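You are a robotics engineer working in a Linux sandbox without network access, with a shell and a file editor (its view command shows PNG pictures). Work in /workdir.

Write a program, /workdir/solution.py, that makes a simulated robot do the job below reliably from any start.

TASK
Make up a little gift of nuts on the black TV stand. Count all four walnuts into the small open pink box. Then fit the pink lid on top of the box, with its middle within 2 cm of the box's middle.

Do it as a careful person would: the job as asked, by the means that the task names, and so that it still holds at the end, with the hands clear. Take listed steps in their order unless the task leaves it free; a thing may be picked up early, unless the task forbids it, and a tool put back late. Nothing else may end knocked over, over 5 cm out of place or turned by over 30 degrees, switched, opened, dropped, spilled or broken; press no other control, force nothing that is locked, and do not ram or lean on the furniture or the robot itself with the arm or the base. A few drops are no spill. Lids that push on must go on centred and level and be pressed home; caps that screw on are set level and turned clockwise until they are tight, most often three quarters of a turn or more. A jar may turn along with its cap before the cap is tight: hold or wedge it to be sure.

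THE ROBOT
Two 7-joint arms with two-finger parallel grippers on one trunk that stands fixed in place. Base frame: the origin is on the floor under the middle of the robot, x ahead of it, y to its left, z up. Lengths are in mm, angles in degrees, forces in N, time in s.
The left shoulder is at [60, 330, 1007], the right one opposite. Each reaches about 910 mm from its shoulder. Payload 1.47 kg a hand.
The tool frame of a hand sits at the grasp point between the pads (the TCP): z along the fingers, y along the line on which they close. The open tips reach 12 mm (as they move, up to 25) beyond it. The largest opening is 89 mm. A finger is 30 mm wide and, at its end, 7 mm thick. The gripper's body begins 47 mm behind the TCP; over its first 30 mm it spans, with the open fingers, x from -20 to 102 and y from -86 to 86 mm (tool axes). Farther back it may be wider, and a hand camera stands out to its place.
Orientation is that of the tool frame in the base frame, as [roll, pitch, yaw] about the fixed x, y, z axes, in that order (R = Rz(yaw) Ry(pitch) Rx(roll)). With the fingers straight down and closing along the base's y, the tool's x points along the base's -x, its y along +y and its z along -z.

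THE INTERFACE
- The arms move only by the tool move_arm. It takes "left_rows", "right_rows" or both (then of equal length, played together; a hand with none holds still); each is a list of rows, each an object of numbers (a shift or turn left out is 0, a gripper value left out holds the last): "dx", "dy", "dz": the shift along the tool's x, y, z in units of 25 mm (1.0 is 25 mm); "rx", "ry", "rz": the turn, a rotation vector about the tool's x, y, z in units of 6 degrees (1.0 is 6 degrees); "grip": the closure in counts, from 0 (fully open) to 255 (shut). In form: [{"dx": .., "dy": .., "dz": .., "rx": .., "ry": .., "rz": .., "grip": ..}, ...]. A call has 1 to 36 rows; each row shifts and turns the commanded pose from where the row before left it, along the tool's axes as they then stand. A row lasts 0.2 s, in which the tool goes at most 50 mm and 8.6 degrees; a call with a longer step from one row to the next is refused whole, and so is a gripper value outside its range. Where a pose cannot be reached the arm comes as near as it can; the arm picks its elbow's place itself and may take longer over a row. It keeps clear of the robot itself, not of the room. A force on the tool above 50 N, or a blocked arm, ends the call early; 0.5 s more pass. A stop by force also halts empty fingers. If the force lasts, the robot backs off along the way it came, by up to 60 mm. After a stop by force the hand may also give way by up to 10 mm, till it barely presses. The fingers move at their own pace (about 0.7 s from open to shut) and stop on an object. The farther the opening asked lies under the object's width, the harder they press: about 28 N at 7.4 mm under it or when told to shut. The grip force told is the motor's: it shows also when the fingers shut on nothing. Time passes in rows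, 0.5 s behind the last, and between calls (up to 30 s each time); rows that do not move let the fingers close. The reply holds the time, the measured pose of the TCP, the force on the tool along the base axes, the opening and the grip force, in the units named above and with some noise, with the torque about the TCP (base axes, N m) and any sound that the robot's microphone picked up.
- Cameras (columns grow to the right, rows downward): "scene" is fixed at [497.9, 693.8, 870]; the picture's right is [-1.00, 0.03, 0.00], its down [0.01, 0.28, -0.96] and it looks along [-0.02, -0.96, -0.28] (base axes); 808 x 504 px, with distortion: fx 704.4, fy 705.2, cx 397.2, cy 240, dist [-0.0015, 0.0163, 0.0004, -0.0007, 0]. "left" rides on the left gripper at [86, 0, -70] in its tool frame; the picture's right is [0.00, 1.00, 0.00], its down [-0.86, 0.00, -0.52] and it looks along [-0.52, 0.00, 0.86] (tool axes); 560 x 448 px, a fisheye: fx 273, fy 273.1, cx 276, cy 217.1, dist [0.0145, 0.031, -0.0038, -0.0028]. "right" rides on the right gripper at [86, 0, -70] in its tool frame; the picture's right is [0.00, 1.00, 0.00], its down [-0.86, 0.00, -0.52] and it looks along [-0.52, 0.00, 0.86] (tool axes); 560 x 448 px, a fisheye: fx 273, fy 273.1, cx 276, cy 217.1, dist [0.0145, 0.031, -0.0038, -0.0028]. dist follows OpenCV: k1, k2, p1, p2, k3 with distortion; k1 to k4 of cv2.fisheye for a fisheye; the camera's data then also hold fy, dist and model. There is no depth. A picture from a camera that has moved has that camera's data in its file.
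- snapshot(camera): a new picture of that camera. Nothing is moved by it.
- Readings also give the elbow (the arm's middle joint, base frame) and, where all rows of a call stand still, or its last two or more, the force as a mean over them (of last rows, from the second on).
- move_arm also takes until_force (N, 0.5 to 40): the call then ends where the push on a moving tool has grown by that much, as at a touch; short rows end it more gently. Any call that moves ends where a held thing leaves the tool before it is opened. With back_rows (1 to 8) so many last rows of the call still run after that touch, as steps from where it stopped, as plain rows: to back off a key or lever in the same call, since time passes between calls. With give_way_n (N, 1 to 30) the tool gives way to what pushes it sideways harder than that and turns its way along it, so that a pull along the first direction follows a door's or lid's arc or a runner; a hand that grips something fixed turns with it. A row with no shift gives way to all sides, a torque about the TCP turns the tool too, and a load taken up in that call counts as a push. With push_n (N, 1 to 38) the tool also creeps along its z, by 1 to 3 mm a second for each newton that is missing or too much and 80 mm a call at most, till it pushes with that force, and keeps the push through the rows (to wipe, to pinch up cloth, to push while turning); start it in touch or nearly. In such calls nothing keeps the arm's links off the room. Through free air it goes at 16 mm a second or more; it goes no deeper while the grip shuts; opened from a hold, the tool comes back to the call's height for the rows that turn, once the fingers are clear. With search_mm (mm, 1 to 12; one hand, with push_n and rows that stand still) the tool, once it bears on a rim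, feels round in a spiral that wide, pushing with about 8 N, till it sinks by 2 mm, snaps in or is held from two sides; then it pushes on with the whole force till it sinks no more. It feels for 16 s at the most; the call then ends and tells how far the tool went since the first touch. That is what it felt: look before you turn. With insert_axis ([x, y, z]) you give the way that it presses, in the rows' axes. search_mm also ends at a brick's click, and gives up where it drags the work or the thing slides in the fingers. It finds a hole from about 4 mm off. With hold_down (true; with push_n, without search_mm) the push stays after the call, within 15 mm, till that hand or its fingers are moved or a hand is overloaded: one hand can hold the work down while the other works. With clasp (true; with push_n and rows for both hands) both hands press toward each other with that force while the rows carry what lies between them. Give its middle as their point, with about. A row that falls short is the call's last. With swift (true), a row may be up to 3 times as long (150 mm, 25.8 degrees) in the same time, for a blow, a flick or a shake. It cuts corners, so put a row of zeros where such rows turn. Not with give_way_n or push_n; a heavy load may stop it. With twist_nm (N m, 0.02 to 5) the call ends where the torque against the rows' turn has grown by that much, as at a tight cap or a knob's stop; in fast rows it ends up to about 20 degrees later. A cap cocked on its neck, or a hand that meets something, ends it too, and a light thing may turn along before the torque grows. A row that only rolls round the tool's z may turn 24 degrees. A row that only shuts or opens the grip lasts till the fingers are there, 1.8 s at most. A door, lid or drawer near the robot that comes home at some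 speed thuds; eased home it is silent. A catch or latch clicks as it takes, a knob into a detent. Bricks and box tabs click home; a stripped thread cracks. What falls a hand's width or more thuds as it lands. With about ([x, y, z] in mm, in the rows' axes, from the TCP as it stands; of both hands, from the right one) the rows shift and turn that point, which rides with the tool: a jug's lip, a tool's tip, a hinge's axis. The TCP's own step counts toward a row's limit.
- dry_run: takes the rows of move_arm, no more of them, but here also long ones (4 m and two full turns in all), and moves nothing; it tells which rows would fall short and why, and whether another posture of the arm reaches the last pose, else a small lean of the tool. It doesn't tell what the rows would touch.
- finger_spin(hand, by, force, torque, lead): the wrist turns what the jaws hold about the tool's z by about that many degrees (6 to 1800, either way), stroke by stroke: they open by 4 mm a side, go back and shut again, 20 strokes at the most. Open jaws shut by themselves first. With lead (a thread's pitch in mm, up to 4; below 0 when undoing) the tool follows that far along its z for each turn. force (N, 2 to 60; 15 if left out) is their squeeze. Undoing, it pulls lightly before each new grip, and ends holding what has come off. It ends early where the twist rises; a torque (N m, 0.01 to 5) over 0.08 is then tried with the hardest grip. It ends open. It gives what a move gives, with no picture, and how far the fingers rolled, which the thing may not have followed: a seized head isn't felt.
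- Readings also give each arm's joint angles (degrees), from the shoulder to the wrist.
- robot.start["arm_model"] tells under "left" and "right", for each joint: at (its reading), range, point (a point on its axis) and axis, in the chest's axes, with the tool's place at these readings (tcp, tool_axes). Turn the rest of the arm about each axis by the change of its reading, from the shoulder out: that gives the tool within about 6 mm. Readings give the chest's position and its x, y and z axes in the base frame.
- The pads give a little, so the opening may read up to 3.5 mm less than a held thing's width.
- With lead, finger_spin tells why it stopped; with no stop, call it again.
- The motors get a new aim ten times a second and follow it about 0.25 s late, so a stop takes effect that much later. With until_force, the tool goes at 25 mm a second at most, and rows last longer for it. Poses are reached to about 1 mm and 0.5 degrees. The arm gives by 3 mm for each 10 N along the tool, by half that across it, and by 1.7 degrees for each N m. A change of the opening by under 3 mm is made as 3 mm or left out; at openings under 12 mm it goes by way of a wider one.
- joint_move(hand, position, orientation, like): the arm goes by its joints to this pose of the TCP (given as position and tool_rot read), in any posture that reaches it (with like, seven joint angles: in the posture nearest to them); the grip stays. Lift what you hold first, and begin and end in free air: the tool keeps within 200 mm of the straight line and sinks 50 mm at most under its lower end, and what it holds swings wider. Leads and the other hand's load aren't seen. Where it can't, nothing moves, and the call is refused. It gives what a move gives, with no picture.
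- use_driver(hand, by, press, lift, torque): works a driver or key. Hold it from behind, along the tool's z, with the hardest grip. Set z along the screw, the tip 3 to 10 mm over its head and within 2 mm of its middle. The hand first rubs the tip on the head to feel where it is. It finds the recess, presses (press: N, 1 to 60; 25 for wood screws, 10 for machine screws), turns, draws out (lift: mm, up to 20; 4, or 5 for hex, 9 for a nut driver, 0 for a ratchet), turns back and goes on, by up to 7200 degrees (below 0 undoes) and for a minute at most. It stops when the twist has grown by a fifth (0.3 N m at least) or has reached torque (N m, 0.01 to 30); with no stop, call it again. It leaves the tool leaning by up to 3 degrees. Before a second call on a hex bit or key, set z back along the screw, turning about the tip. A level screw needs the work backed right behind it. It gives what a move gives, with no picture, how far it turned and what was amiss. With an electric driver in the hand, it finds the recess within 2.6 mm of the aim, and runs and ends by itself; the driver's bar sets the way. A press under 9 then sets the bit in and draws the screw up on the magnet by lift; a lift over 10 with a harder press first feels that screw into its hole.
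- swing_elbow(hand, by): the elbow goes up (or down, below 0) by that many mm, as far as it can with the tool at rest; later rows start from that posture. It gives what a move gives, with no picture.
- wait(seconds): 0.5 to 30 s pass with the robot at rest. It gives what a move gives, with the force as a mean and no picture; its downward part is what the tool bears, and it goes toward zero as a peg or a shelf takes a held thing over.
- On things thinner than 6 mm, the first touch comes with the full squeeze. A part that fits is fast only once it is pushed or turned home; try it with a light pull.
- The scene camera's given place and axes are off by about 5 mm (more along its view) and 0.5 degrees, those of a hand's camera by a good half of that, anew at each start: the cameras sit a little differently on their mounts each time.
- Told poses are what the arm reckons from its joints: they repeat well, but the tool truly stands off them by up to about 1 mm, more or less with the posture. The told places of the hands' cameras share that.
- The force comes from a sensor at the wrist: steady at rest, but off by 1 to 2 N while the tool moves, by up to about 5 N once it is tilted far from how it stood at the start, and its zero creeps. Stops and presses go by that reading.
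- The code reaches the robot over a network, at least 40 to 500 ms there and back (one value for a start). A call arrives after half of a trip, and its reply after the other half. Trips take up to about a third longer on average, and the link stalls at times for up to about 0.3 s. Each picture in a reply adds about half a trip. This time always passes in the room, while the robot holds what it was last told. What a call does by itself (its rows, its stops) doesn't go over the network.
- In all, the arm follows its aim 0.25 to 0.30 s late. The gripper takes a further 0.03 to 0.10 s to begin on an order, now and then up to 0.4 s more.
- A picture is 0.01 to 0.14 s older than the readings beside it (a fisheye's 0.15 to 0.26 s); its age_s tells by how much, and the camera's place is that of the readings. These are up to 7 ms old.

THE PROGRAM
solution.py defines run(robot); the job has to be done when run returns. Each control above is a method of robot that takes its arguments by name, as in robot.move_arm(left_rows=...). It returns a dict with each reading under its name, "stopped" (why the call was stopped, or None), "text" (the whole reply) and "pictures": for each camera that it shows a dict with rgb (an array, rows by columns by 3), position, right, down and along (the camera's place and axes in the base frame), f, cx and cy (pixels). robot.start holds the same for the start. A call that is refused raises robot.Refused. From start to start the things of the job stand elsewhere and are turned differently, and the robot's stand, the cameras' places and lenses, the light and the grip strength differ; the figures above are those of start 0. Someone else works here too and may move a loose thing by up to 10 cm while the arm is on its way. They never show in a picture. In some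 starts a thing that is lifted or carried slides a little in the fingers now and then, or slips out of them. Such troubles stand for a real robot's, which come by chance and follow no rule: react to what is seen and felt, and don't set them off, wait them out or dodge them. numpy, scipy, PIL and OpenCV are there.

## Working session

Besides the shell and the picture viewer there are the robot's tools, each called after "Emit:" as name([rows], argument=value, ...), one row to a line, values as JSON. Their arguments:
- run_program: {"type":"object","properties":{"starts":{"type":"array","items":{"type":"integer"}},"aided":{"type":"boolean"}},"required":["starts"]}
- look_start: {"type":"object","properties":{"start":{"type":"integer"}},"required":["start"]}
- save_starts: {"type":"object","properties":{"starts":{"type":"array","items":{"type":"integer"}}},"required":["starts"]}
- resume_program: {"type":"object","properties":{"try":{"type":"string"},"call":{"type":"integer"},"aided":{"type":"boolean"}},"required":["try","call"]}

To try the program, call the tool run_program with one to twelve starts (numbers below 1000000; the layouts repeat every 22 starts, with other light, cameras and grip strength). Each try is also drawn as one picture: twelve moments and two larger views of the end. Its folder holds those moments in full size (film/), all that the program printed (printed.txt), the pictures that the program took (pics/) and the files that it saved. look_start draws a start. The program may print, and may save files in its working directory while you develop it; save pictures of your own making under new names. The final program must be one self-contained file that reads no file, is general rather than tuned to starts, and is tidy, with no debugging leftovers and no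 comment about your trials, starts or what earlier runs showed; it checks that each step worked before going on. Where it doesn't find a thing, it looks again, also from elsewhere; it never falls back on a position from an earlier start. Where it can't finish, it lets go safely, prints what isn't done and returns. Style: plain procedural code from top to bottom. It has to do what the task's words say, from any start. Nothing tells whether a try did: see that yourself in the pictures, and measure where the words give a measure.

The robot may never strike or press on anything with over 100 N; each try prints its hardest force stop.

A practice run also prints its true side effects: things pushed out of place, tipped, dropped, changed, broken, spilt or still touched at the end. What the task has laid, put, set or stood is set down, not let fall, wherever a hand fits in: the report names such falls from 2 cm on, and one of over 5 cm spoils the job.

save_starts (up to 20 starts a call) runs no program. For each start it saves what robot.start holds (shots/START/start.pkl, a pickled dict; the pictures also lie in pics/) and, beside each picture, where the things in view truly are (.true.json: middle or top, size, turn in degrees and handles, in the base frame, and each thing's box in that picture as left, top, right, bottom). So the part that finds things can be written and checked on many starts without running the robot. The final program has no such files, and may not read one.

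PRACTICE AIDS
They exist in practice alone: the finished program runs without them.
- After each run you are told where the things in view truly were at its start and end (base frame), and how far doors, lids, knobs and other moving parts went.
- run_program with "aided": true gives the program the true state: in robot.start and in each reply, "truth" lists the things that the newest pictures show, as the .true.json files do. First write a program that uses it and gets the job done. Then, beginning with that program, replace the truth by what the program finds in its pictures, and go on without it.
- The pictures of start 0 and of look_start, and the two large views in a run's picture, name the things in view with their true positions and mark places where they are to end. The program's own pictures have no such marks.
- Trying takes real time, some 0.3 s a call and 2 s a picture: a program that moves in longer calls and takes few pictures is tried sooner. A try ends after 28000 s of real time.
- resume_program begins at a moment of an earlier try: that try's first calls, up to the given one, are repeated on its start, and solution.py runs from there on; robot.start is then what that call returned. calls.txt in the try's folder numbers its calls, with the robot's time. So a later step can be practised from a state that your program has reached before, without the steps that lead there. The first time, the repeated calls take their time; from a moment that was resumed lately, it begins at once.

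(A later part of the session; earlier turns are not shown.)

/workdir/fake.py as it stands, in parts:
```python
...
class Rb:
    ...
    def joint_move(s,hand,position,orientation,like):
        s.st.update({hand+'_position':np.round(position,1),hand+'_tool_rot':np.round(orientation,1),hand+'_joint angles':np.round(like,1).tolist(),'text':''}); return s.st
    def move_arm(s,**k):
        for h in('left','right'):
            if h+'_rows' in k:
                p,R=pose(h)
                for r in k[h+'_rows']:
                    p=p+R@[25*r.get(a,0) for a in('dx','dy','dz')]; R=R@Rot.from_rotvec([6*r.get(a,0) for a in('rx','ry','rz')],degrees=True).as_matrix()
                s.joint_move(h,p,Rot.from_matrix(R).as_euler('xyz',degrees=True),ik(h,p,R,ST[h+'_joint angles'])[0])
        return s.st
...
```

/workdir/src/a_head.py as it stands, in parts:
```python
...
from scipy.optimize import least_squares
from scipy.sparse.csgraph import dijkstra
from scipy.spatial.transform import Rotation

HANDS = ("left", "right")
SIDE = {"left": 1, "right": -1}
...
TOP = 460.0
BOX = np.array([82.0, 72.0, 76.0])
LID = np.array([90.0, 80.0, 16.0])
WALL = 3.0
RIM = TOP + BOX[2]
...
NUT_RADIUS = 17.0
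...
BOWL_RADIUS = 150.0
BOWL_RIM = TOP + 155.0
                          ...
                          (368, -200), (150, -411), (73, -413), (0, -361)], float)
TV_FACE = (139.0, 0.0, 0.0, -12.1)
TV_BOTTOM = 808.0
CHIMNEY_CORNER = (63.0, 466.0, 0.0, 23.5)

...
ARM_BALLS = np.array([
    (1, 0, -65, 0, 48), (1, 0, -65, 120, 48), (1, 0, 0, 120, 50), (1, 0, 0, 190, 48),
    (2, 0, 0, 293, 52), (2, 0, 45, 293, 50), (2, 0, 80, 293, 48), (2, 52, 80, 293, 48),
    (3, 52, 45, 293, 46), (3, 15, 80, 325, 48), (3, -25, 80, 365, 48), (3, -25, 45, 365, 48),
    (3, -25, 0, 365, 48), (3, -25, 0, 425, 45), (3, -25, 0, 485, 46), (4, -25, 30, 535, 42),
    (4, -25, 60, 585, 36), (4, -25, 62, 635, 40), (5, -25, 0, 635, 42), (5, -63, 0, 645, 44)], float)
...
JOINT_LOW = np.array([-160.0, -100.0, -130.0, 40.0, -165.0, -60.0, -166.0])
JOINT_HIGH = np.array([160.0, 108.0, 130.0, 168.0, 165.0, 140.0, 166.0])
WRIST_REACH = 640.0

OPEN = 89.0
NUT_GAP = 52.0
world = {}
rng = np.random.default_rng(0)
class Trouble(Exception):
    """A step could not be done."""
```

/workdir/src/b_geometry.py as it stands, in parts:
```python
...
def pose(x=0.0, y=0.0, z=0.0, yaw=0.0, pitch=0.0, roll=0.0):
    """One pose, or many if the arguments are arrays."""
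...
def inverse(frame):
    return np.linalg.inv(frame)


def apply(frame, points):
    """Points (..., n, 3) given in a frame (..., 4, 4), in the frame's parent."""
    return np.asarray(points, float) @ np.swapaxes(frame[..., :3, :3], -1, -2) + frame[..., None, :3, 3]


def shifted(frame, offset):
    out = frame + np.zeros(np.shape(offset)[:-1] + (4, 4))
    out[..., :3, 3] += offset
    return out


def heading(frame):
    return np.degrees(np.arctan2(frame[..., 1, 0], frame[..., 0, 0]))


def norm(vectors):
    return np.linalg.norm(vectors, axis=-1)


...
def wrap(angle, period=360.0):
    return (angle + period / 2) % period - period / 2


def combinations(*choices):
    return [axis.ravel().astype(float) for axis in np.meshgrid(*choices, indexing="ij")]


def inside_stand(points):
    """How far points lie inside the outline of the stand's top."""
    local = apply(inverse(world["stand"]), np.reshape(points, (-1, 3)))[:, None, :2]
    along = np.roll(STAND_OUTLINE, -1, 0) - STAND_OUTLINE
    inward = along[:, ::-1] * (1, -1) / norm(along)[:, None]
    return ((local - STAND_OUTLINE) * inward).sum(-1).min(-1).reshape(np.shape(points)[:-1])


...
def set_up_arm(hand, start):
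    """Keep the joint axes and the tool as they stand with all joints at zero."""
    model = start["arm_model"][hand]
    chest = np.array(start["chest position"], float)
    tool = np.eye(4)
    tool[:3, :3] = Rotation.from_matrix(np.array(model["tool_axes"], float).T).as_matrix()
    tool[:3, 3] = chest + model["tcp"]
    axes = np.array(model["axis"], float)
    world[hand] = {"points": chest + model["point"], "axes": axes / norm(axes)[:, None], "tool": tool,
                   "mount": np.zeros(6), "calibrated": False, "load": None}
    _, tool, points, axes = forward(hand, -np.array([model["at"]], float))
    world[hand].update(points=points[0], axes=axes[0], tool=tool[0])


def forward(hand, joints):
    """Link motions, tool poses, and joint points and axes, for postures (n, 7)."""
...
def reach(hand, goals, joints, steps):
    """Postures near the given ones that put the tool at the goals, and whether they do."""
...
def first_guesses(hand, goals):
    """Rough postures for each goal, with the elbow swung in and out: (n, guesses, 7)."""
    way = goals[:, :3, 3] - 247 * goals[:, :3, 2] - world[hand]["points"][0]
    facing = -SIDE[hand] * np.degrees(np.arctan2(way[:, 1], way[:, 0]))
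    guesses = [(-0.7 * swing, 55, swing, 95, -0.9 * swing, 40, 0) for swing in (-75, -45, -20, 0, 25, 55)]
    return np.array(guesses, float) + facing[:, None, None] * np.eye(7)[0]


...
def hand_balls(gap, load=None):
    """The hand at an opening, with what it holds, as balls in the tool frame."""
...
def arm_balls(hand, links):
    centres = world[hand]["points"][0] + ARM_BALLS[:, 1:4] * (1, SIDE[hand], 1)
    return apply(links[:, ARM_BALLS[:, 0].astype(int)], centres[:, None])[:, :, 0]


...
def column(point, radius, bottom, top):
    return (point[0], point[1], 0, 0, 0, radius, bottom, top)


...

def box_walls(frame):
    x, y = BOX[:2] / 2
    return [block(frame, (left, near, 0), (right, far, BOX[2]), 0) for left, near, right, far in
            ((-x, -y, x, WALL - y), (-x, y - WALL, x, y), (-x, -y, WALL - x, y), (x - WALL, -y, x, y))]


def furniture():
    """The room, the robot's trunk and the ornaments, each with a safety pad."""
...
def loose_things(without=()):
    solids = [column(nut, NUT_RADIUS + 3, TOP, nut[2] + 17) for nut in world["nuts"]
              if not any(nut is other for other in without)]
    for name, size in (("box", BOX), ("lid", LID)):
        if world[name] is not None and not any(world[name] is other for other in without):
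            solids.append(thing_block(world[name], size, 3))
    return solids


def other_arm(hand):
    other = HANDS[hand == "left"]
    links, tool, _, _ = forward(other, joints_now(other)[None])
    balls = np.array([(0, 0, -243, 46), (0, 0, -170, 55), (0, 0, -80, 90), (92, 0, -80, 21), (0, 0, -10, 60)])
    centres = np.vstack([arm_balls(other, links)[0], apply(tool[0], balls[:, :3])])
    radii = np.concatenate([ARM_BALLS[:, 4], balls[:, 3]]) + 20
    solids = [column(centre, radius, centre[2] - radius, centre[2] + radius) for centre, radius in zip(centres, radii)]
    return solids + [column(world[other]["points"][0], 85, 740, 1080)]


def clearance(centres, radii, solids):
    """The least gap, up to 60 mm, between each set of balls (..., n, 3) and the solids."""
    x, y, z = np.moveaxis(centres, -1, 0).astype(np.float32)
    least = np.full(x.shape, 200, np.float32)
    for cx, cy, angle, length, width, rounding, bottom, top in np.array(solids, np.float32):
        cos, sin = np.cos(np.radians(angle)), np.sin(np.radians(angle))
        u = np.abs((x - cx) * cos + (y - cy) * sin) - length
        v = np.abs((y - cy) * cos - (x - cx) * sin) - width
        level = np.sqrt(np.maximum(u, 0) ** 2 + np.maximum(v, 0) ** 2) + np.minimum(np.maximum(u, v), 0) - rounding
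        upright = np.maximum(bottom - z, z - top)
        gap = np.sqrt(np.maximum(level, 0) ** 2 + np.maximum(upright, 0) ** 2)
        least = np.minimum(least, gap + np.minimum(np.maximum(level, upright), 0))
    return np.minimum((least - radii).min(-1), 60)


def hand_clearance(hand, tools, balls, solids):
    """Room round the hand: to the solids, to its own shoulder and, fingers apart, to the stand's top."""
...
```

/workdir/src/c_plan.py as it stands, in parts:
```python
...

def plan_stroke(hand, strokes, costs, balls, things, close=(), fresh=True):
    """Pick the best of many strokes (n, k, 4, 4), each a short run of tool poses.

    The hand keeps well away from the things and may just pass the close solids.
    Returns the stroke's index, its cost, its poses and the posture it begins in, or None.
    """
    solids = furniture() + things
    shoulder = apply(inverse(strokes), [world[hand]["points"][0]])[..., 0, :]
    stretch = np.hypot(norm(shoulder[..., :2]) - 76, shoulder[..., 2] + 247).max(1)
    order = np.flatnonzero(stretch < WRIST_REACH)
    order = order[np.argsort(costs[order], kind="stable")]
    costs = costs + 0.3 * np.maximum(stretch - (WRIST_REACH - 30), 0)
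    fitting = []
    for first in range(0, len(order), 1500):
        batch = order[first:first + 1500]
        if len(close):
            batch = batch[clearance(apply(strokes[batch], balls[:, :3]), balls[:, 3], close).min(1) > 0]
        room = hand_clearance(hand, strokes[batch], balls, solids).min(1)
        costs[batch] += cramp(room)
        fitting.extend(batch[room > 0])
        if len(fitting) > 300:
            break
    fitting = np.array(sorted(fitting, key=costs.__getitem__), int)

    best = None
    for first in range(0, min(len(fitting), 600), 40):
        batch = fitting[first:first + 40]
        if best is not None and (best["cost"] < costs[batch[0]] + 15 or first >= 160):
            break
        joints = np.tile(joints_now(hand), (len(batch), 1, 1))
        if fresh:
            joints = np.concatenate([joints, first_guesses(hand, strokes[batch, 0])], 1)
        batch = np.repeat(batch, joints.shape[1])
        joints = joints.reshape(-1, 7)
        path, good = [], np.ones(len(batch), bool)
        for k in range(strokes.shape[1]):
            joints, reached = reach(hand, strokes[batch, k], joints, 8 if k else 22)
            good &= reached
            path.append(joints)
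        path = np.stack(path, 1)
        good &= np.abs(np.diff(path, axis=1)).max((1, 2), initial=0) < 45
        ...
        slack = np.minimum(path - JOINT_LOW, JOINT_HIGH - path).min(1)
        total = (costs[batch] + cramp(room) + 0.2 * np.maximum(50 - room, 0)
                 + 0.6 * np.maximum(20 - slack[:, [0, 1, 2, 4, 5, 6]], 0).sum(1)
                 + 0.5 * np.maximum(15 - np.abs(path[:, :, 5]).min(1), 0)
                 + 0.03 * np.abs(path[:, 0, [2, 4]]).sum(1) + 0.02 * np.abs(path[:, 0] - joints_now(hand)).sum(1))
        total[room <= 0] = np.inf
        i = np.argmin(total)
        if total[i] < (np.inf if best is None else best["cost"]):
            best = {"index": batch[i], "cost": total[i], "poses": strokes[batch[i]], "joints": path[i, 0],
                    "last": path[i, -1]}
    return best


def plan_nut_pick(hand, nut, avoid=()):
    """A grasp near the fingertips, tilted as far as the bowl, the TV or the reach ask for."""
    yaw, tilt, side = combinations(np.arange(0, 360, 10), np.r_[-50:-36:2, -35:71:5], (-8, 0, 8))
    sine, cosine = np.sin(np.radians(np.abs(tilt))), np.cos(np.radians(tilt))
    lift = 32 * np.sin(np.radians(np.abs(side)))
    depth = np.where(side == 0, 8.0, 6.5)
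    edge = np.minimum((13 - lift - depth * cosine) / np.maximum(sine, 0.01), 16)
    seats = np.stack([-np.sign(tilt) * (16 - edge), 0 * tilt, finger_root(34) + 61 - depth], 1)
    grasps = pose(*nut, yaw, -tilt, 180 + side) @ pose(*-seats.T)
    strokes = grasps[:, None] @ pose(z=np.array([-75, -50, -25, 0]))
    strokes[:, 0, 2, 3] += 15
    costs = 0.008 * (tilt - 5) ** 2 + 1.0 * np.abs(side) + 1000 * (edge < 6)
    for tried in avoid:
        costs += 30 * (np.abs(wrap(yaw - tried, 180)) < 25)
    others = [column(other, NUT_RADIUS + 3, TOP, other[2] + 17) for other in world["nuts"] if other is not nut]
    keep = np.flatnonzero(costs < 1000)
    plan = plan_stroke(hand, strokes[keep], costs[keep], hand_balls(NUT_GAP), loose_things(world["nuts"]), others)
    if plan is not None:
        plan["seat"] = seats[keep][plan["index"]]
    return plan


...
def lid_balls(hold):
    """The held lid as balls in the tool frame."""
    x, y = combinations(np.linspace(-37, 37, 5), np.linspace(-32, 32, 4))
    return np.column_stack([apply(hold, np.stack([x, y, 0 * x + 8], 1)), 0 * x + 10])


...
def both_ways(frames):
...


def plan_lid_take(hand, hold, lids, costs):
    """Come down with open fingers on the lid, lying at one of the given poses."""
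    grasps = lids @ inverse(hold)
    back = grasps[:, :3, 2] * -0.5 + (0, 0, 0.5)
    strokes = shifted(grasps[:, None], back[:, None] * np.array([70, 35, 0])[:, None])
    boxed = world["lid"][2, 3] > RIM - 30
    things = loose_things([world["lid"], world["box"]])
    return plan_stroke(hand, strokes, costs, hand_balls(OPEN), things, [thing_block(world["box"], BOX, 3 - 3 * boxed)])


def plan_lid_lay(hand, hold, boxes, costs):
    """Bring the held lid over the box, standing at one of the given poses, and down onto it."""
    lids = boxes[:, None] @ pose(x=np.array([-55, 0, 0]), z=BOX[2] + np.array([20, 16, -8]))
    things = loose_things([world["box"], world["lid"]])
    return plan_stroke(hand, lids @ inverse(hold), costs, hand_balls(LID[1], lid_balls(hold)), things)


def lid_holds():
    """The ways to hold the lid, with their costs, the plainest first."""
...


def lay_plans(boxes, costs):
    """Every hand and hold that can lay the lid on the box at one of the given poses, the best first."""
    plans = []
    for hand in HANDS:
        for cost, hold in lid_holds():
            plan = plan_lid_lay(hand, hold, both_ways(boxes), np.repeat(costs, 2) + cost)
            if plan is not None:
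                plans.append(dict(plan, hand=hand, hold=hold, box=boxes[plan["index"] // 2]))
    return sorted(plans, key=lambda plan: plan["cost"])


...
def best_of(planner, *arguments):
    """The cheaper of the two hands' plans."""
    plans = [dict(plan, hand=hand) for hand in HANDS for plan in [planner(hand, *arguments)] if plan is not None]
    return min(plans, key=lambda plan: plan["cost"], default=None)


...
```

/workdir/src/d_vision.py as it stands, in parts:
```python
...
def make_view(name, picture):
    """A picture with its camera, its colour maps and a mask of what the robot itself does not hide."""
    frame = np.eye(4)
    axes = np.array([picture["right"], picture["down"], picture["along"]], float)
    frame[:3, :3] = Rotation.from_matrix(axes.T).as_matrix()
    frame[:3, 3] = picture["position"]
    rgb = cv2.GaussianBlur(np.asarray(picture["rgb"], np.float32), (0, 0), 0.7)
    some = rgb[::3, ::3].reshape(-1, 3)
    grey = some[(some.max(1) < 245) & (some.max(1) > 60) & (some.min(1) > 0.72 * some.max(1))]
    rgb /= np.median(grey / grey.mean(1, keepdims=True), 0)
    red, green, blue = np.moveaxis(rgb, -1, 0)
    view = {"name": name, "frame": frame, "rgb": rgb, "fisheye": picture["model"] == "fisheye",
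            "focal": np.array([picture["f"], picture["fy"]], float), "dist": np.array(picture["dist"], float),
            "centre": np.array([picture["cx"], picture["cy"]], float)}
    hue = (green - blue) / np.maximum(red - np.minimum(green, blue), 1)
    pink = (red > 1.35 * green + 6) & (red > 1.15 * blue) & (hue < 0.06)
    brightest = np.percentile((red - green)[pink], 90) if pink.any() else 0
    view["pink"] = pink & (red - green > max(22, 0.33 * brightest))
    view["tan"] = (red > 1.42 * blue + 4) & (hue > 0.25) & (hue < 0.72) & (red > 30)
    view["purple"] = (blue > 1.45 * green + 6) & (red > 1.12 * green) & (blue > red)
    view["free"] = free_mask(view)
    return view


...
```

```bash
cd /workdir && tail -62 runs/007_start11/log.txt | cut -c1-420; cat runs/007_start11/pics/007_left.json | head -c 900
```

```text
chest position: [0.1, 0.1, 1007.1]
chest axes: [[1.0, 0.0, 0.0], [0.0, 1.0, 0.0], [0.0, 0.0, 1.0]]
    walnut [608.0, -85.0, 487.0] -135.0 0 [472.0, 502.0]
    bead box [524.0, 127.0, 498.0] -163.0 0 [460.0, 536.0]
    walnut [544.0, -78.0, 487.0] -135.0 0 [472.0, 502.0]
    walnut [580.0, -14.0, 487.0] -135.0 0 [472.0, 502.0]
    walnut [513.0, -27.0, 487.0] -37.0 0 [472.0, 502.0]
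out [518.4, 140.9, 600.2] [-180.0, 0.1, -72.8] F [0.1, -0.2, -0.1] gap 6.1 0.1 
    walnut [608.0, -85.0, 487.0] -135.0 0 [472.0, 502.0]
    bead box [524.0, 127.0, 498.0] -163.0 0 [460.0, 536.0]
    walnut [544.0, -78.0, 487.0] -135.0 0 [472.0, 502.0]
    walnut [580.0, -14.0, 487.0] -135.0 0 [472.0, 502.0]
    walnut [513.0, -27.0, 487.0] -37.0 0 [472.0, 502.0]
grip 0 [518.4, 141.1, 600.0] [-180.0, 0.1, -72.8] F [0.1, -0.2, -0.1] gap 88.7 0.1 
   want [42.5, 47.8, -20.0, 127.4, 66.3, 16.1, -22.6]
above [460.1, 237.3, 600.2] [-179.8, 0.0, 14.2] F [0.0, -0.1, 0.2] gap 88.7 0.0 
down [460.1, 236.0, 479.7] [179.8, 0.3, 14.0] F [0.0, 0.0, 0.0] gap 88.7 0.1 
grip 255 [460.1, 236.0, 479.7] [179.8, 0.3, 14.0] F [-0.1, -0.1, 0.5] gap 79.9 27.8 
up [458.8, 236.7, 599.3] [-179.9, -0.2, 13.9] F [-0.1, -0.1, -0.2] gap 79.9 27.5 
   want [54.8, 61.8, -28.0, 106.1, 60.2, 28.5, 0.8]
over [522.6, 126.9, 575.1] [-179.8, 0.0, 17.0] F [0.0, 0.1, -0.3] gap 79.9 28.3 
    bead box [524.0, 127.0, 498.0] -163.0 0 [460.0, 536.0]
    bead box lid [523.0, 127.0, 563.0] -163.0 0 [555.0, 572.0]
(4, 6, 4) [533.0, 122.6, 566.8] [-176.4, 4.1, 17.1] F [0.0, 0.0, -0.2] gap 79.9 27.7 
    bead box [524.0, 127.0, 498.0] -163.0 0 [460.0, 536.0]
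    bead box lid [533.0, 123.0, 555.0] -163.0 5 [542.0, 569.0]
(4, -3.5, 4) [533.8, 121.9, 558.5] [-176.0, 3.8, 17.2] F [0.2, -0.1, 0.0] gap 79.9 28.2 
    bead box [524.0, 127.0, 498.0] -163.0 0 [460.0, 536.0]
    bead box lid [534.0, 123.0, 547.0] -163.0 5 [533.0, 561.0]
(-4, -3.5, 4) [522.6, 126.5, 558.7] [-175.8, 4.2, 17.2] F [0.0, -0.3, 0.0] gap 79.9 27.7 
    bead box [522.0, 128.0, 498.0] -163.0 0 [460.0, 536.0]
    bead box lid [522.0, 127.0, 547.0] -163.0 6 [533.0, 561.0]
(-4, -3.5, 0) [521.5, 128.3, 553.5] [-179.8, -0.2, 16.9] F [0.2, 0.3, 1.9] gap 79.9 27.9 
    bead box [522.0, 129.0, 498.0] -163.0 0 [460.0, 536.0]
    bead box lid [522.0, 129.0, 542.0] -163.0 1 [533.0, 550.0]
(-4, -12, 0) [521.1, 128.4, 549.8] [179.7, -0.1, 17.0] F [-0.4, 0.2, 3.1] gap 79.9 27.4 stopped in row 7 (left hand): the force on the tool changed 
    bead box [521.0, 129.0, 498.0] -163.0 0 [460.0, 536.0]
    bead box lid [522.0, 129.0, 538.0] -163.0 0 [530.0, 547.0]
grip 0 [521.1, 128.5, 549.7] [179.7, -0.1, 17.0] F [0.1, 0.0, 0.2] gap 88.7 0.0 
lift [520.9, 128.6, 584.6] [179.7, -0.1, 17.0] F [0.0, -0.3, 0.0] gap 88.7 0.0 
    bead box [521.0, 129.0, 498.0] -163.0 0 [460.0, 536.0]
    bead box lid [522.0, 129.0, 538.0] -163.0 0 [530.0, 547.0]
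grip 200 [520.9, 128.4, 584.3] [179.7, -0.1, 17.0] F [-0.1, -0.2, 0.1] gap 18.7 0.1 
press4 [521.7, 127.5, 571.6] [179.7, -0.1, 17.0] F [0.0, 0.0, 0.4] gap 18.7 0.1 stopped in row 9 (left hand): the force on the tool changed 
    bead box [521.0, 129.0, 498.0] -163.0 0 [460.0, 536.0]
    bead box lid [522.0, 129.0, 538.0] -163.0 0 [530.0, 547.0]
taken
press15 [521.0, 128.0, 570.4] [179.7, -0.1, 17.0] F [0.0, 0.0, 0.1] gap 18.7 0.1 stopped in row 6 (left hand): the force on the tool changed 
    bead box [522.0, 129.0, 498.0] -163.0 0 [460.0, 536.0]
    bead box lid [523.0, 129.0, 536.0] -163.0 0 [528.0, 545.0]
taken
press25 [524.3, 127.1, 565.1] [179.8, -0.1, 17.0] F [-0.6, 0.0, 2.3] gap 18.7 0.2 stopped in row 10 (left hand): the force on the tool changed
    bead box [524.0, 129.0, 498.0] -163.0 0 [460.0, 536.0]
    bead box lid [526.0, 128.0, 532.0] -163.0 0 [524.0, 540.0]
taken
press35 [525.7, 126.3, 565.1] [179.8, 0.0, 17.0] F [-0.9, 0.1, 2.7] gap 18.7 0.2 stopped in row 10 (left hand): the force on the tool changed
    bead box [525.0, 128.0, 498.0] -163.0 0 [460.0, 536.0]
    bead box lid [527.0, 128.0, 532.0] -163.0 0 [524.0, 540.0]
taken
lift [519.8, 129.4, 609.1] [179.7, -0.1, 17.0] F [-0.1, -0.2, -0.1] gap 18.7 0.2 
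    bead box [525.0, 128.0, 498.0] -163.0 0 [460.0, 536.0]
    bead box lid [527.0, 128.0, 532.0] -163.0 0 [524.0, 540.0]
{"position": [581.9, -78.2, 670.2], "right": [-0.6051, -0.7962, 0.0017], "down": [-0.6796, 0.5176, 0.5199], "along": [-0.4147, 0.3134, -0.8542], "f": 273.0, "cx": 276.0, "cy": 217.1, "fy": 273.1, "dist": [0.0145, 0.031, -0.0038, -0.0028], "model": "fisheye", "age_s": 0.225}
```

```bash
cd /workdir && python - <<'E'
import re
def sub(f,a,b,n=1):
    s=open(f).read(); assert s.count(a)>=1,(f,a); open(f,'w').write(s.replace(a,b) if n==0 else s.replace(a,b,n))
sub('src/a_head.py','from scipy.sparse.csgraph import dijkstra\n','')
sub('src/a_head.py','TV_FACE = (139.0, 0.0, 0.0, -12.1)','TV_FACE = (143.0, -1.5, 0.0, -11.65)')
sub('src/a_head.py','CHIMNEY_CORNER = (63.0, 466.0, 0.0, 23.5)','CHIMNEY_CORNER = (63.5, 464.0, 0.0, 24.0)')
sub('src/a_head.py','WRIST_REACH = 640.0\n','WRIST_REACH = 640.0\nCAMERA = np.array([86.0, 0.0, -70.0])\n')
sub('src/b_geometry.py','''"mount": np.zeros(6), "calibrated": False, "load": None}''','''"mount": np.zeros(6), "calibrated": False, "load": None, "parked": False, "park": None}''')
sub('src/b_geometry.py','''    solids = [column(nut, NUT_RADIUS + 3, TOP, nut[2] + 17) for nut in world["nuts"]
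              if not any(nut is other for other in without)]
''','''    solids = [nut_column(nut) for nut in world["nuts"] if not any(nut is other for other in without)]
''')
sub('src/b_geometry.py','''def box_walls(frame):''','''def nut_column(nut):
    return column(nut["at"], NUT_RADIUS + 3, TOP, nut["at"][2] + 17)


def box_walls(frame):''')
sub('src/b_geometry.py','''def other_arm(hand):
    other = HANDS[hand == "left"]
    links, tool, _, _ = forward(other, joints_now(other)[None])
''','''def other_arm(hand, parked=False):
    """The other arm, as it stands or as it will stand once parked."""
    other = HANDS[hand == "left"]
    if parked and world[other]["park"] is None:
        return []
    links, tool, _, _ = forward(other, (world[other]["park"]["joints"] if parked else joints_now(other))[None])
''')
sub('src/b_geometry.py','''    for cx, cy, angle, length, width, rounding, bottom, top in np.array(solids, np.float32):
        cos, sin''','''    low, high = (extreme(np.reshape(centres, (-1, 3)), 0) for extreme in (np.min, np.max))
    for cx, cy, angle, length, width, rounding, bottom, top in np.array(solids, np.float32):
        spread = np.hypot(length, width) + rounding
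        if np.maximum(low - (cx + spread, cy + spread, top), (cx - spread, cy - spread, bottom) - high).max() > 110:
            continue
        cos, sin''')
sub('src/c_plan.py','def plan_stroke(hand, strokes, costs, balls, things, close=(), fresh=True):','def plan_stroke(hand, strokes, costs, balls, things, close=()):')
sub('src/c_plan.py','    solids = furniture() + things\n','    solids = furniture() + things + other_arm(hand, parked=True)\n')
sub('src/c_plan.py','''        if len(close):
            batch = batch[clearance(apply(strokes[batch], balls[:, :3]), balls[:, 3], close).min(1) > 0]
''','''        if len(close):
            batch = batch[clearance(apply(strokes[batch], balls[:, :3]), balls[:, 3], close).min(1) > 0]
        if not len(batch):
            continue
''')
sub('src/c_plan.py','''        joints = np.tile(joints_now(hand), (len(batch), 1, 1))
        if fresh:
            joints = np.concatenate([joints, first_guesses(hand, strokes[batch, 0])], 1)
''','''        joints = np.tile(joints_now(hand), (len(batch), 1, 1))
        joints = np.concatenate([joints, first_guesses(hand, strokes[batch, 0])], 1)
''')
sub('src/c_plan.py','''            best = {"index": batch[i], "cost": total[i], "poses": strokes[batch[i]], "joints": path[i, 0],
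                    "last": path[i, -1]}
''','''            best = {"hand": hand, "index": batch[i], "cost": total[i], "poses": strokes[batch[i]], "joints": path[i, 0]}
''')
sub('src/c_plan.py','def plan_nut_pick(hand, nut, avoid=()):','def plan_nut_pick(hand, nut):')
sub('src/c_plan.py','grasps = pose(*nut, yaw','grasps = pose(*nut["at"], yaw')
sub('src/c_plan.py','for tried in avoid:','for tried in nut["tried"]:')
sub('src/c_plan.py','''others = [column(other, NUT_RADIUS + 3, TOP, other[2] + 17) for other in world["nuts"] if other is not nut]''','''others = [nut_column(other) for other in world["nuts"] if other is not nut]''')
sub('src/c_plan.py','''def plan_lid_lay(hand, hold, boxes, costs):
    """Bring the held lid over the box, standing at one of the given poses, and down onto it."""
    lids = boxes[:, None] @ pose(x=np.array([-55, 0, 0]), z=BOX[2] + np.array([20, 16, -8]))
    things = loose_things([world["box"], world["lid"]])
    return plan_stroke(hand, lids @ inverse(hold), costs, hand_balls(LID[1], lid_balls(hold)), things)
''','''def lay_paths():
    """The lid's way onto the box, in the box's frame, for each corner that may lead: (4, 7, 4, 4).

    It waits beside the box, hooks its lowered corner over the box's corner, draws it snug, levels and sinks.
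    """
    x, y = (side[:, None] for side in combinations((-1, 1), (-1, 1)))
    outside, level, tilt = np.array([(0, 20, 0), (4, 8, 4), (4, -3.5, 4), (-4, -3.5, 4), (-4, -3.5, 0), (-4, -12, 0)]).T
    corner = LID[:2] / 2 - WALL
    paths = (pose(x * (corner[0] + outside), y * (corner[1] + outside), BOX[2] + level, 0, x * tilt, -y * tilt)
             @ pose(-x * corner[0], -y * corner[1]))
    return np.concatenate([shifted(paths[:, :1], (-55, 0, 0)), paths], 1)


def plan_lid_lay(hand, hold, boxes, costs, tried=()):
    """Bring the held lid over the box, standing at one of the given poses, and down onto it."""
    lids = (both_ways(boxes)[:, None, None] @ lay_paths()).reshape(-1, 7, 4, 4)
    costs = np.repeat(costs, 8) + 25.0 * np.isin(np.arange(len(lids)) % 4, tried)
    things = loose_things([world["box"], world["lid"]])
    strokes = lids @ inverse(hold)
    plan = plan_stroke(hand, strokes[:, [0, 2, 4, 6]], costs, hand_balls(LID[1], lid_balls(hold)), things)
    return plan and dict(plan, hold=hold, box=boxes[plan["index"] // 8], lids=lids[plan["index"]])
''')
sub('src/c_plan.py','''    plans = []
    for hand in HANDS:
        for cost, hold in lid_holds():
            plan = plan_lid_lay(hand, hold, both_ways(boxes), np.repeat(costs, 2) + cost)
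            if plan is not None:
                plans.append(dict(plan, hand=hand, hold=hold, box=boxes[plan["index"] // 2]))
    return sorted(plans, key=lambda plan: plan["cost"])
''','''    plans = [plan_lid_lay(hand, hold, boxes, costs + cost) for hand in HANDS for cost, hold in lid_holds()]
    return sorted(filter(None, plans), key=lambda plan: plan["cost"])
''')
sub('src/c_plan.py','''    """The cheaper of the two hands' plans."""
    plans = [dict(plan, hand=hand) for hand in HANDS for plan in [planner(hand, *arguments)] if plan is not None]
    return min(plans, key=lambda plan: plan["cost"], default=None)
''','''    """The cheaper of the two hands' plans; the hand that is at work already is favoured."""
    plans = filter(None, (planner(hand, *arguments) for hand in HANDS))
    return min(plans, key=lambda plan: plan["cost"] + change_cost(plan["hand"]), default=None)
''')
sub('src/c_plan.py','''def plan_stroke(''','''def change_cost(hand):
    """Cost of bringing a hand into the work."""
    return 10 * world[hand]["parked"] + 15 * (not world[hand]["calibrated"])


def plan_stroke(''')
sub('src/c_plan.py','''def plan_nut_pick(''','''def plan_park(hand):
    """A place at the arm's own side, out of the other's way, with the camera toward the stand."""
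    x, y, z, turn, tilt = combinations((270, 310, 350, 400), (250, 310, 370, 430, 490), (800, 860, 920),
                                       (-25, 0, 25), (0, -15))
    middle = apply(world["stand"], [(184, 0, 0)])[0]
    yaw = np.degrees(np.arctan2(SIDE[hand] * y - middle[1], x - middle[0])) + turn
    costs = 0.15 * (490 - y) + 0.1 * x + 0.05 * (920 - z) + 0.3 * np.abs(turn) + 0.3 * np.abs(tilt)
    return plan_stroke(hand, pose(x, SIDE[hand] * y, z, yaw, -tilt, 180)[:, None], costs, hand_balls(OPEN + 0.0), [])


def plan_look(hand, target, distance=230.0, earlier=()):
    """A clear view of a point, from as steeply above as can be had and unlike the earlier views."""
    yaw, tilt, aim, side, stretch = combinations(np.arange(0, 360, 20), (-15, 0, 15, 30, 45), (5, 18, 31),
                                                 (-18, 0, 18), (1, 1.3, 1.7))
    sight = pose(pitch=-aim, roll=side)[:, :3, 2] * (distance * stretch)[:, None]
    tools = pose(*target, yaw, -tilt, 180) @ pose(*-(CAMERA + sight).T)
    way = apply(tools, [CAMERA])[:, 0] - target
    hidden = clearance(target + way[:, None] * np.linspace(0.3, 1, 9)[:, None], 0, furniture())
    way /= norm(way)[:, None]
    costs = (0.012 * np.degrees(np.arccos(way[:, 2].clip(-1, 1))) ** 2 + 40 * (stretch - 1) + 0.2 * np.abs(side)
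             + 0.2 * (31 - aim) + 2.0 * np.maximum(30 - hidden, 0))
    for view in earlier:
        before = view["frame"][:3, 3] - target
        costs += 1.5 * np.maximum(32 - np.degrees(np.arccos((way @ before / norm(before)).clip(-1, 1))), 0)
        costs += 0.5 * np.maximum(70 - np.abs(wrap(yaw - heading(view["tool"]))), 0)
    balls = hand_balls(gap_now(hand), world[hand]["load"]) + (0, 0, 0, 8)
    costs += 0.5 * np.maximum(RIM + 50 - apply(tools, [(0, 0, 25)])[:, 0, 2], 0)
    return plan_stroke(hand, tools[:, None], costs, balls, loose_things())


def plan_nut_pick(''')
sub('src/c_plan.py','hand_balls(OPEN + 0.0)','hand_balls(OPEN)')
sub('src/d_vision.py','''    hue = (green''','''    view["tool"] = tool_now(name) if name in HANDS else None
    hue = (green''')
E
cat > src/f_motion.py <<'E'
# ---------------------------------------------------------------- moving

def note(reply):
    world["reading"].update(reply)
    return reply


def joints_now(hand):
    return np.array(world["reading"][hand + "_joint angles"], float)


def gap_now(hand):
    return float(world["reading"][hand + "_finger_gap"])


def tool_now(hand):
    return pose(*world["reading"][hand + "_position"], *world["reading"][hand + "_tool_rot"][::-1])


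def set_gap(robot, hand, gap):
    """Drive the fingers toward an opening (0 grips) and return the one they reach."""
    counts = 255 if gap == 0 else int(np.clip(round((89.4 - gap) / 0.3535), 0, 255))
    note(robot.move_arm(**{hand + "_rows": [{"grip": counts}]}))
    return gap_now(hand)


def check_load(hand):
    if world[hand]["load"] is not None and gap_now(hand) < 22:
        world[hand]["load"] = None
        raise Trouble("a thing slipped out of the fingers")


def move(robot, hand, poses, step=20.0, **options):
    """Move the tool straight through the poses, by so many mm a row. Returns whether it was stopped."""
    rows, here = [], tool_now(hand)
    for goal in poses:
        turn = Rotation.from_matrix(here[:3, :3].T @ goal[:3, :3]).as_rotvec(degrees=True)
        way = goal[:3, 3] - here[:3, 3]
        count = int(max(norm(way) / step, norm(turn) / min(5, step))) + 1
        for i in range(count):
            axes = here[:3, :3] @ Rotation.from_rotvec(turn * i / count, degrees=True).as_matrix()
            values = np.concatenate([way @ axes / 25, turn / 6]) / count
            rows.append(dict(zip(("dx", "dy", "dz", "rx", "ry", "rz"), values.tolist())))
        here = goal
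    for first in range(0, len(rows), 36):
        stopped = note(robot.move_arm(**{hand + "_rows": rows[first:first + 36]}, **options))["stopped"]
        check_load(hand)
        if stopped:
            return True
    return False


def withdraw(robot, hand, poses):
    """Go back along a stroke, from wherever on it the tool has come to."""
    height = tool_now(hand)[2, 3]
    move(robot, hand, [frame for frame in poses[:0:-1] if frame[2, 3] > height + 8] + [poses[0]], 15)


def judge_routes(hand, routes, solids, steps):
    """Costs of routes (n, k, 7) through joint space, and the room at each step along them."""
    path = routes[:, :-1, None] + np.diff(routes, axis=1)[:, :, None] * np.arange(steps)[:, None] / steps
    path = np.concatenate([path.reshape(len(routes), -1, 7), routes[:, -1:]], 1)
    links, tools, _, _ = forward(hand, path.reshape(-1, 7))
    load = world[hand]["load"]
    tips = apply(tools, [(0, 0, 25)])[:, 0]
    room = np.min([clearance(arm_balls(hand, links), ARM_BALLS[:, 4], solids), tips[:, 2] - (TOP + 20),
                   hand_clearance(hand, tools, hand_balls(gap_now(hand), load), solids)], 0)
    weight = 1 + 0.012 * np.maximum(30 - room, 0) ** 2
    if load is not None:
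        weight += (np.maximum(60 - inside_stand(tips), 0) + np.maximum(tips[:, 2] - (RIM + 25), 0)) / 25
        weight += 3 * (norm(tips[:, :2] - world["bowl"][:2]) < BOWL_RADIUS) * (tips[:, 2] > BOWL_RIM)
    weight, room = weight.reshape(len(routes), -1), room.reshape(len(routes), -1)
    length = norm(np.diff(tips.reshape(len(routes), -1, 3), axis=1)) + norm(np.diff(path, axis=1))
    return (length * (weight[:, 1:] + weight[:, :-1]) / 2).sum(1), room


def seed_routes(hand, line, spread):
    """The straight line in joint space, and routes that lead the tool over or round the straight way."""
    tools = forward(hand, line)[1]
    tools[:, :3, 3] = np.linspace(tools[0, :3, 3], tools[-1, :3, 3], len(line))
    back, up = combinations((0, 50, 120, 220), (-40, 0, 50, 120, 200))
    bulge = np.stack([-back, 0 * back, up], 1) @ world["stand"][:3, :3].T
    goals = shifted(tools[None, 1:-1], bulge[:, None] * np.array([0.8, 1, 0.8])[:, None])
    routes = np.tile(line, (3 * len(goals) + 1, 1, 1))
    seeds = routes[1:, 1:-1] + rng.normal(0, spread, (len(routes) - 1, 1, 7)) * (np.arange(len(routes) - 1) % 3)[:, None, None]
    bent = reach(hand, np.repeat(goals, 3, 0).reshape(-1, 4, 4), seeds.reshape(-1, 7), 6)[0]
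    routes[1:, 1:-1] = bent.reshape(-1, 3, 7)
    return routes


def plan_route(hand, goal):
    """The postures to pass on the way to a goal posture, the goal last."""
    solids = furniture() + loose_things() + other_arm(hand)
    line = np.linspace(joints_now(hand), goal, 5)
    cost, room = judge_routes(hand, line[None], solids, 12)
    tightest_end = room[0, [0, -1]].min()
    tips = forward(hand, line)[1][:, :3, 3]
    bow = norm(tips - np.linspace(tips[0], tips[-1], 5)).max()
    if room.min() > min(tightest_end - 1, 28) and bow < (40 if world[hand]["load"] is None else 12):
        return line[-1:]
    for spread in (8, 16, 30):
        routes = seed_routes(hand, line, spread)
        for noise in spread * np.array([1, 0.7, 0.5, 0.35, 0.25, 0]):
            routes = routes[np.argsort(judge_routes(hand, routes, solids, 5 + spread // 4)[0])[:5]]
            if noise:
                varied = np.repeat(routes, 12, 0)
                varied[:, 1:-1] += noise * (rng.normal(size=(60, 1, 7)) * rng.random((60, 3, 1))
                                            + 0.3 * rng.normal(size=(60, 3, 7))) * (0.5, 0.5, 1, 0.7, 1, 1, 1)
                varied[:, 1:-1] = varied[:, 1:-1].clip(JOINT_LOW, JOINT_HIGH)
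                routes = np.concatenate([routes, varied])
        cost, room = judge_routes(hand, routes, solids, 24)
        cost[room.min(1) < min(tightest_end - 3, 8)] = np.inf
        if np.isfinite(cost.min()):
            return routes[np.argmin(cost), 1:]
    raise Trouble("there is no free way for the %s arm" % hand)


def go_by_joints(robot, hand, joints, frame=None, splits=2):
    """One leg of a route; a leg that the robot refuses is taken in halves."""
    goal = forward(hand, joints[None])[1][0] if frame is None else frame
    try:
        reply = note(robot.joint_move(hand=hand, position=goal[:3, 3].tolist(), like=joints.tolist(),
                                      orientation=Rotation.from_matrix(goal[:3, :3]).as_euler("xyz", True).tolist()))
    except robot.Refused as refusal:
        if not splits:
            raise Trouble("the %s arm cannot go there: %s" % (hand, refusal))
        go_by_joints(robot, hand, (joints + joints_now(hand)) / 2, None, splits - 1)
        go_by_joints(robot, hand, joints, frame, splits - 1)
        return
    check_load(hand)
    if reply["stopped"]:
        raise Trouble("the %s arm was stopped on its way: %s" % (hand, reply["stopped"]))


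def travel(robot, plan):
    route = plan_route(plan["hand"], plan["joints"])
    world[plan["hand"]]["parked"] = False
    for joints in route[:-1]:
        go_by_joints(robot, plan["hand"], joints)
    go_by_joints(robot, plan["hand"], route[-1], plan["poses"][0])


def park(robot, hand):
    if not world[hand]["parked"]:
        travel(robot, world[hand]["park"])
        world[hand]["parked"] = True
        set_gap(robot, hand, OPEN)


def approach(robot, plan, purpose):
    """Clear the other arm away and bring a hand to the beginning of its planned stroke."""
    if plan is None:
        raise Trouble("no hand can get there to " + purpose)
    park(robot, HANDS[plan["hand"] == "left"])
    travel(robot, plan)
E
```

```text
(no output)
```

```bash
cd /workdir && ls -la src && wc -l src/* && grep -n "def " src/c_plan.py src/f_motion.py
```

```text
total 68
drwxr-xr-x 2 agent agent  4096 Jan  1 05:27 .
drwxr-xr-x 7 agent agent  4096 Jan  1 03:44 ..
-rw-r--r-- 1 agent agent  2524 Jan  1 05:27 a_head.py
-rw-r--r-- 1 agent agent 10843 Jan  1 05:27 b_geometry.py
-rw-r--r-- 1 agent agent 15716 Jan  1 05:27 c_plan.py
-rw-r--r-- 1 agent agent  8190 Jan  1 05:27 d_vision.py
-rw-r--r-- 1 agent agent  9043 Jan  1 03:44 e_things.py
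-rw-r--r-- 1 agent agent  7260 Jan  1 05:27 f_motion.py
   63 src/a_head.py
  231 src/b_geometry.py
  290 src/c_plan.py
  156 src/d_vision.py
  170 src/e_things.py
  155 src/f_motion.py
 1065 total
src/c_plan.py:3:def cramp(gap):
src/c_plan.py:8:def change_cost(hand):
src/c_plan.py:13:def plan_stroke(hand, strokes, costs, balls, things, close=()):
src/c_plan.py:72:def plan_park(hand):
src/c_plan.py:82:def plan_look(hand, target, distance=230.0, earlier=()):
src/c_plan.py:102:def plan_nut_pick(hand, nut):
src/c_plan.py:124:def plan_nut_release(hand, seat, gap, spot):
src/c_plan.py:138:def lid_balls(hold):
src/c_plan.py:144:def lid_hold(tilt, offset):
src/c_plan.py:152:def both_ways(frames):
src/c_plan.py:156:def plan_lid_take(hand, hold, lids, costs):
src/c_plan.py:166:def lay_paths():
src/c_plan.py:179:def plan_lid_lay(hand, hold, boxes, costs, tried=()):
src/c_plan.py:189:def lid_holds():
src/c_plan.py:196:def lay_plans(boxes, costs):
src/c_plan.py:202:def slide_path(source, targets, steps):
src/c_plan.py:210:def free_slides(name, size, targets):
src/c_plan.py:219:def plan_lid_drag(hand, target):
src/c_plan.py:230:def plan_box_slide(hand, target):
src/c_plan.py:243:def plan_press(hand, x=0.0, y=0.0):
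src/c_plan.py:252:def best_of(planner, *arguments):
src/c_plan.py:258:def plan_better_box_place():
src/c_plan.py:273:def plan_better_lid_place(lays):
src/f_motion.py:3:def note(reply):
src/f_motion.py:8:def joints_now(hand):
src/f_motion.py:12:def gap_now(hand):
src/f_motion.py:16:def tool_now(hand):
src/f_motion.py:20:def set_gap(robot, hand, gap):
src/f_motion.py:27:def check_load(hand):
src/f_motion.py:33:def move(robot, hand, poses, step=20.0, **options):
src/f_motion.py:53:def withdraw(robot, hand, poses):
src/f_motion.py:59:def judge_routes(hand, routes, solids, steps):
src/f_motion.py:77:def seed_routes(hand, line, spread):
src/f_motion.py:91:def plan_route(hand, goal):
src/f_motion.py:118:def go_by_joints(robot, hand, joints, frame=None, splits=2):
src/f_motion.py:135:def travel(robot, plan):
src/f_motion.py:143:def park(robot, hand):
src/f_motion.py:150:def approach(robot, plan, purpose):
```

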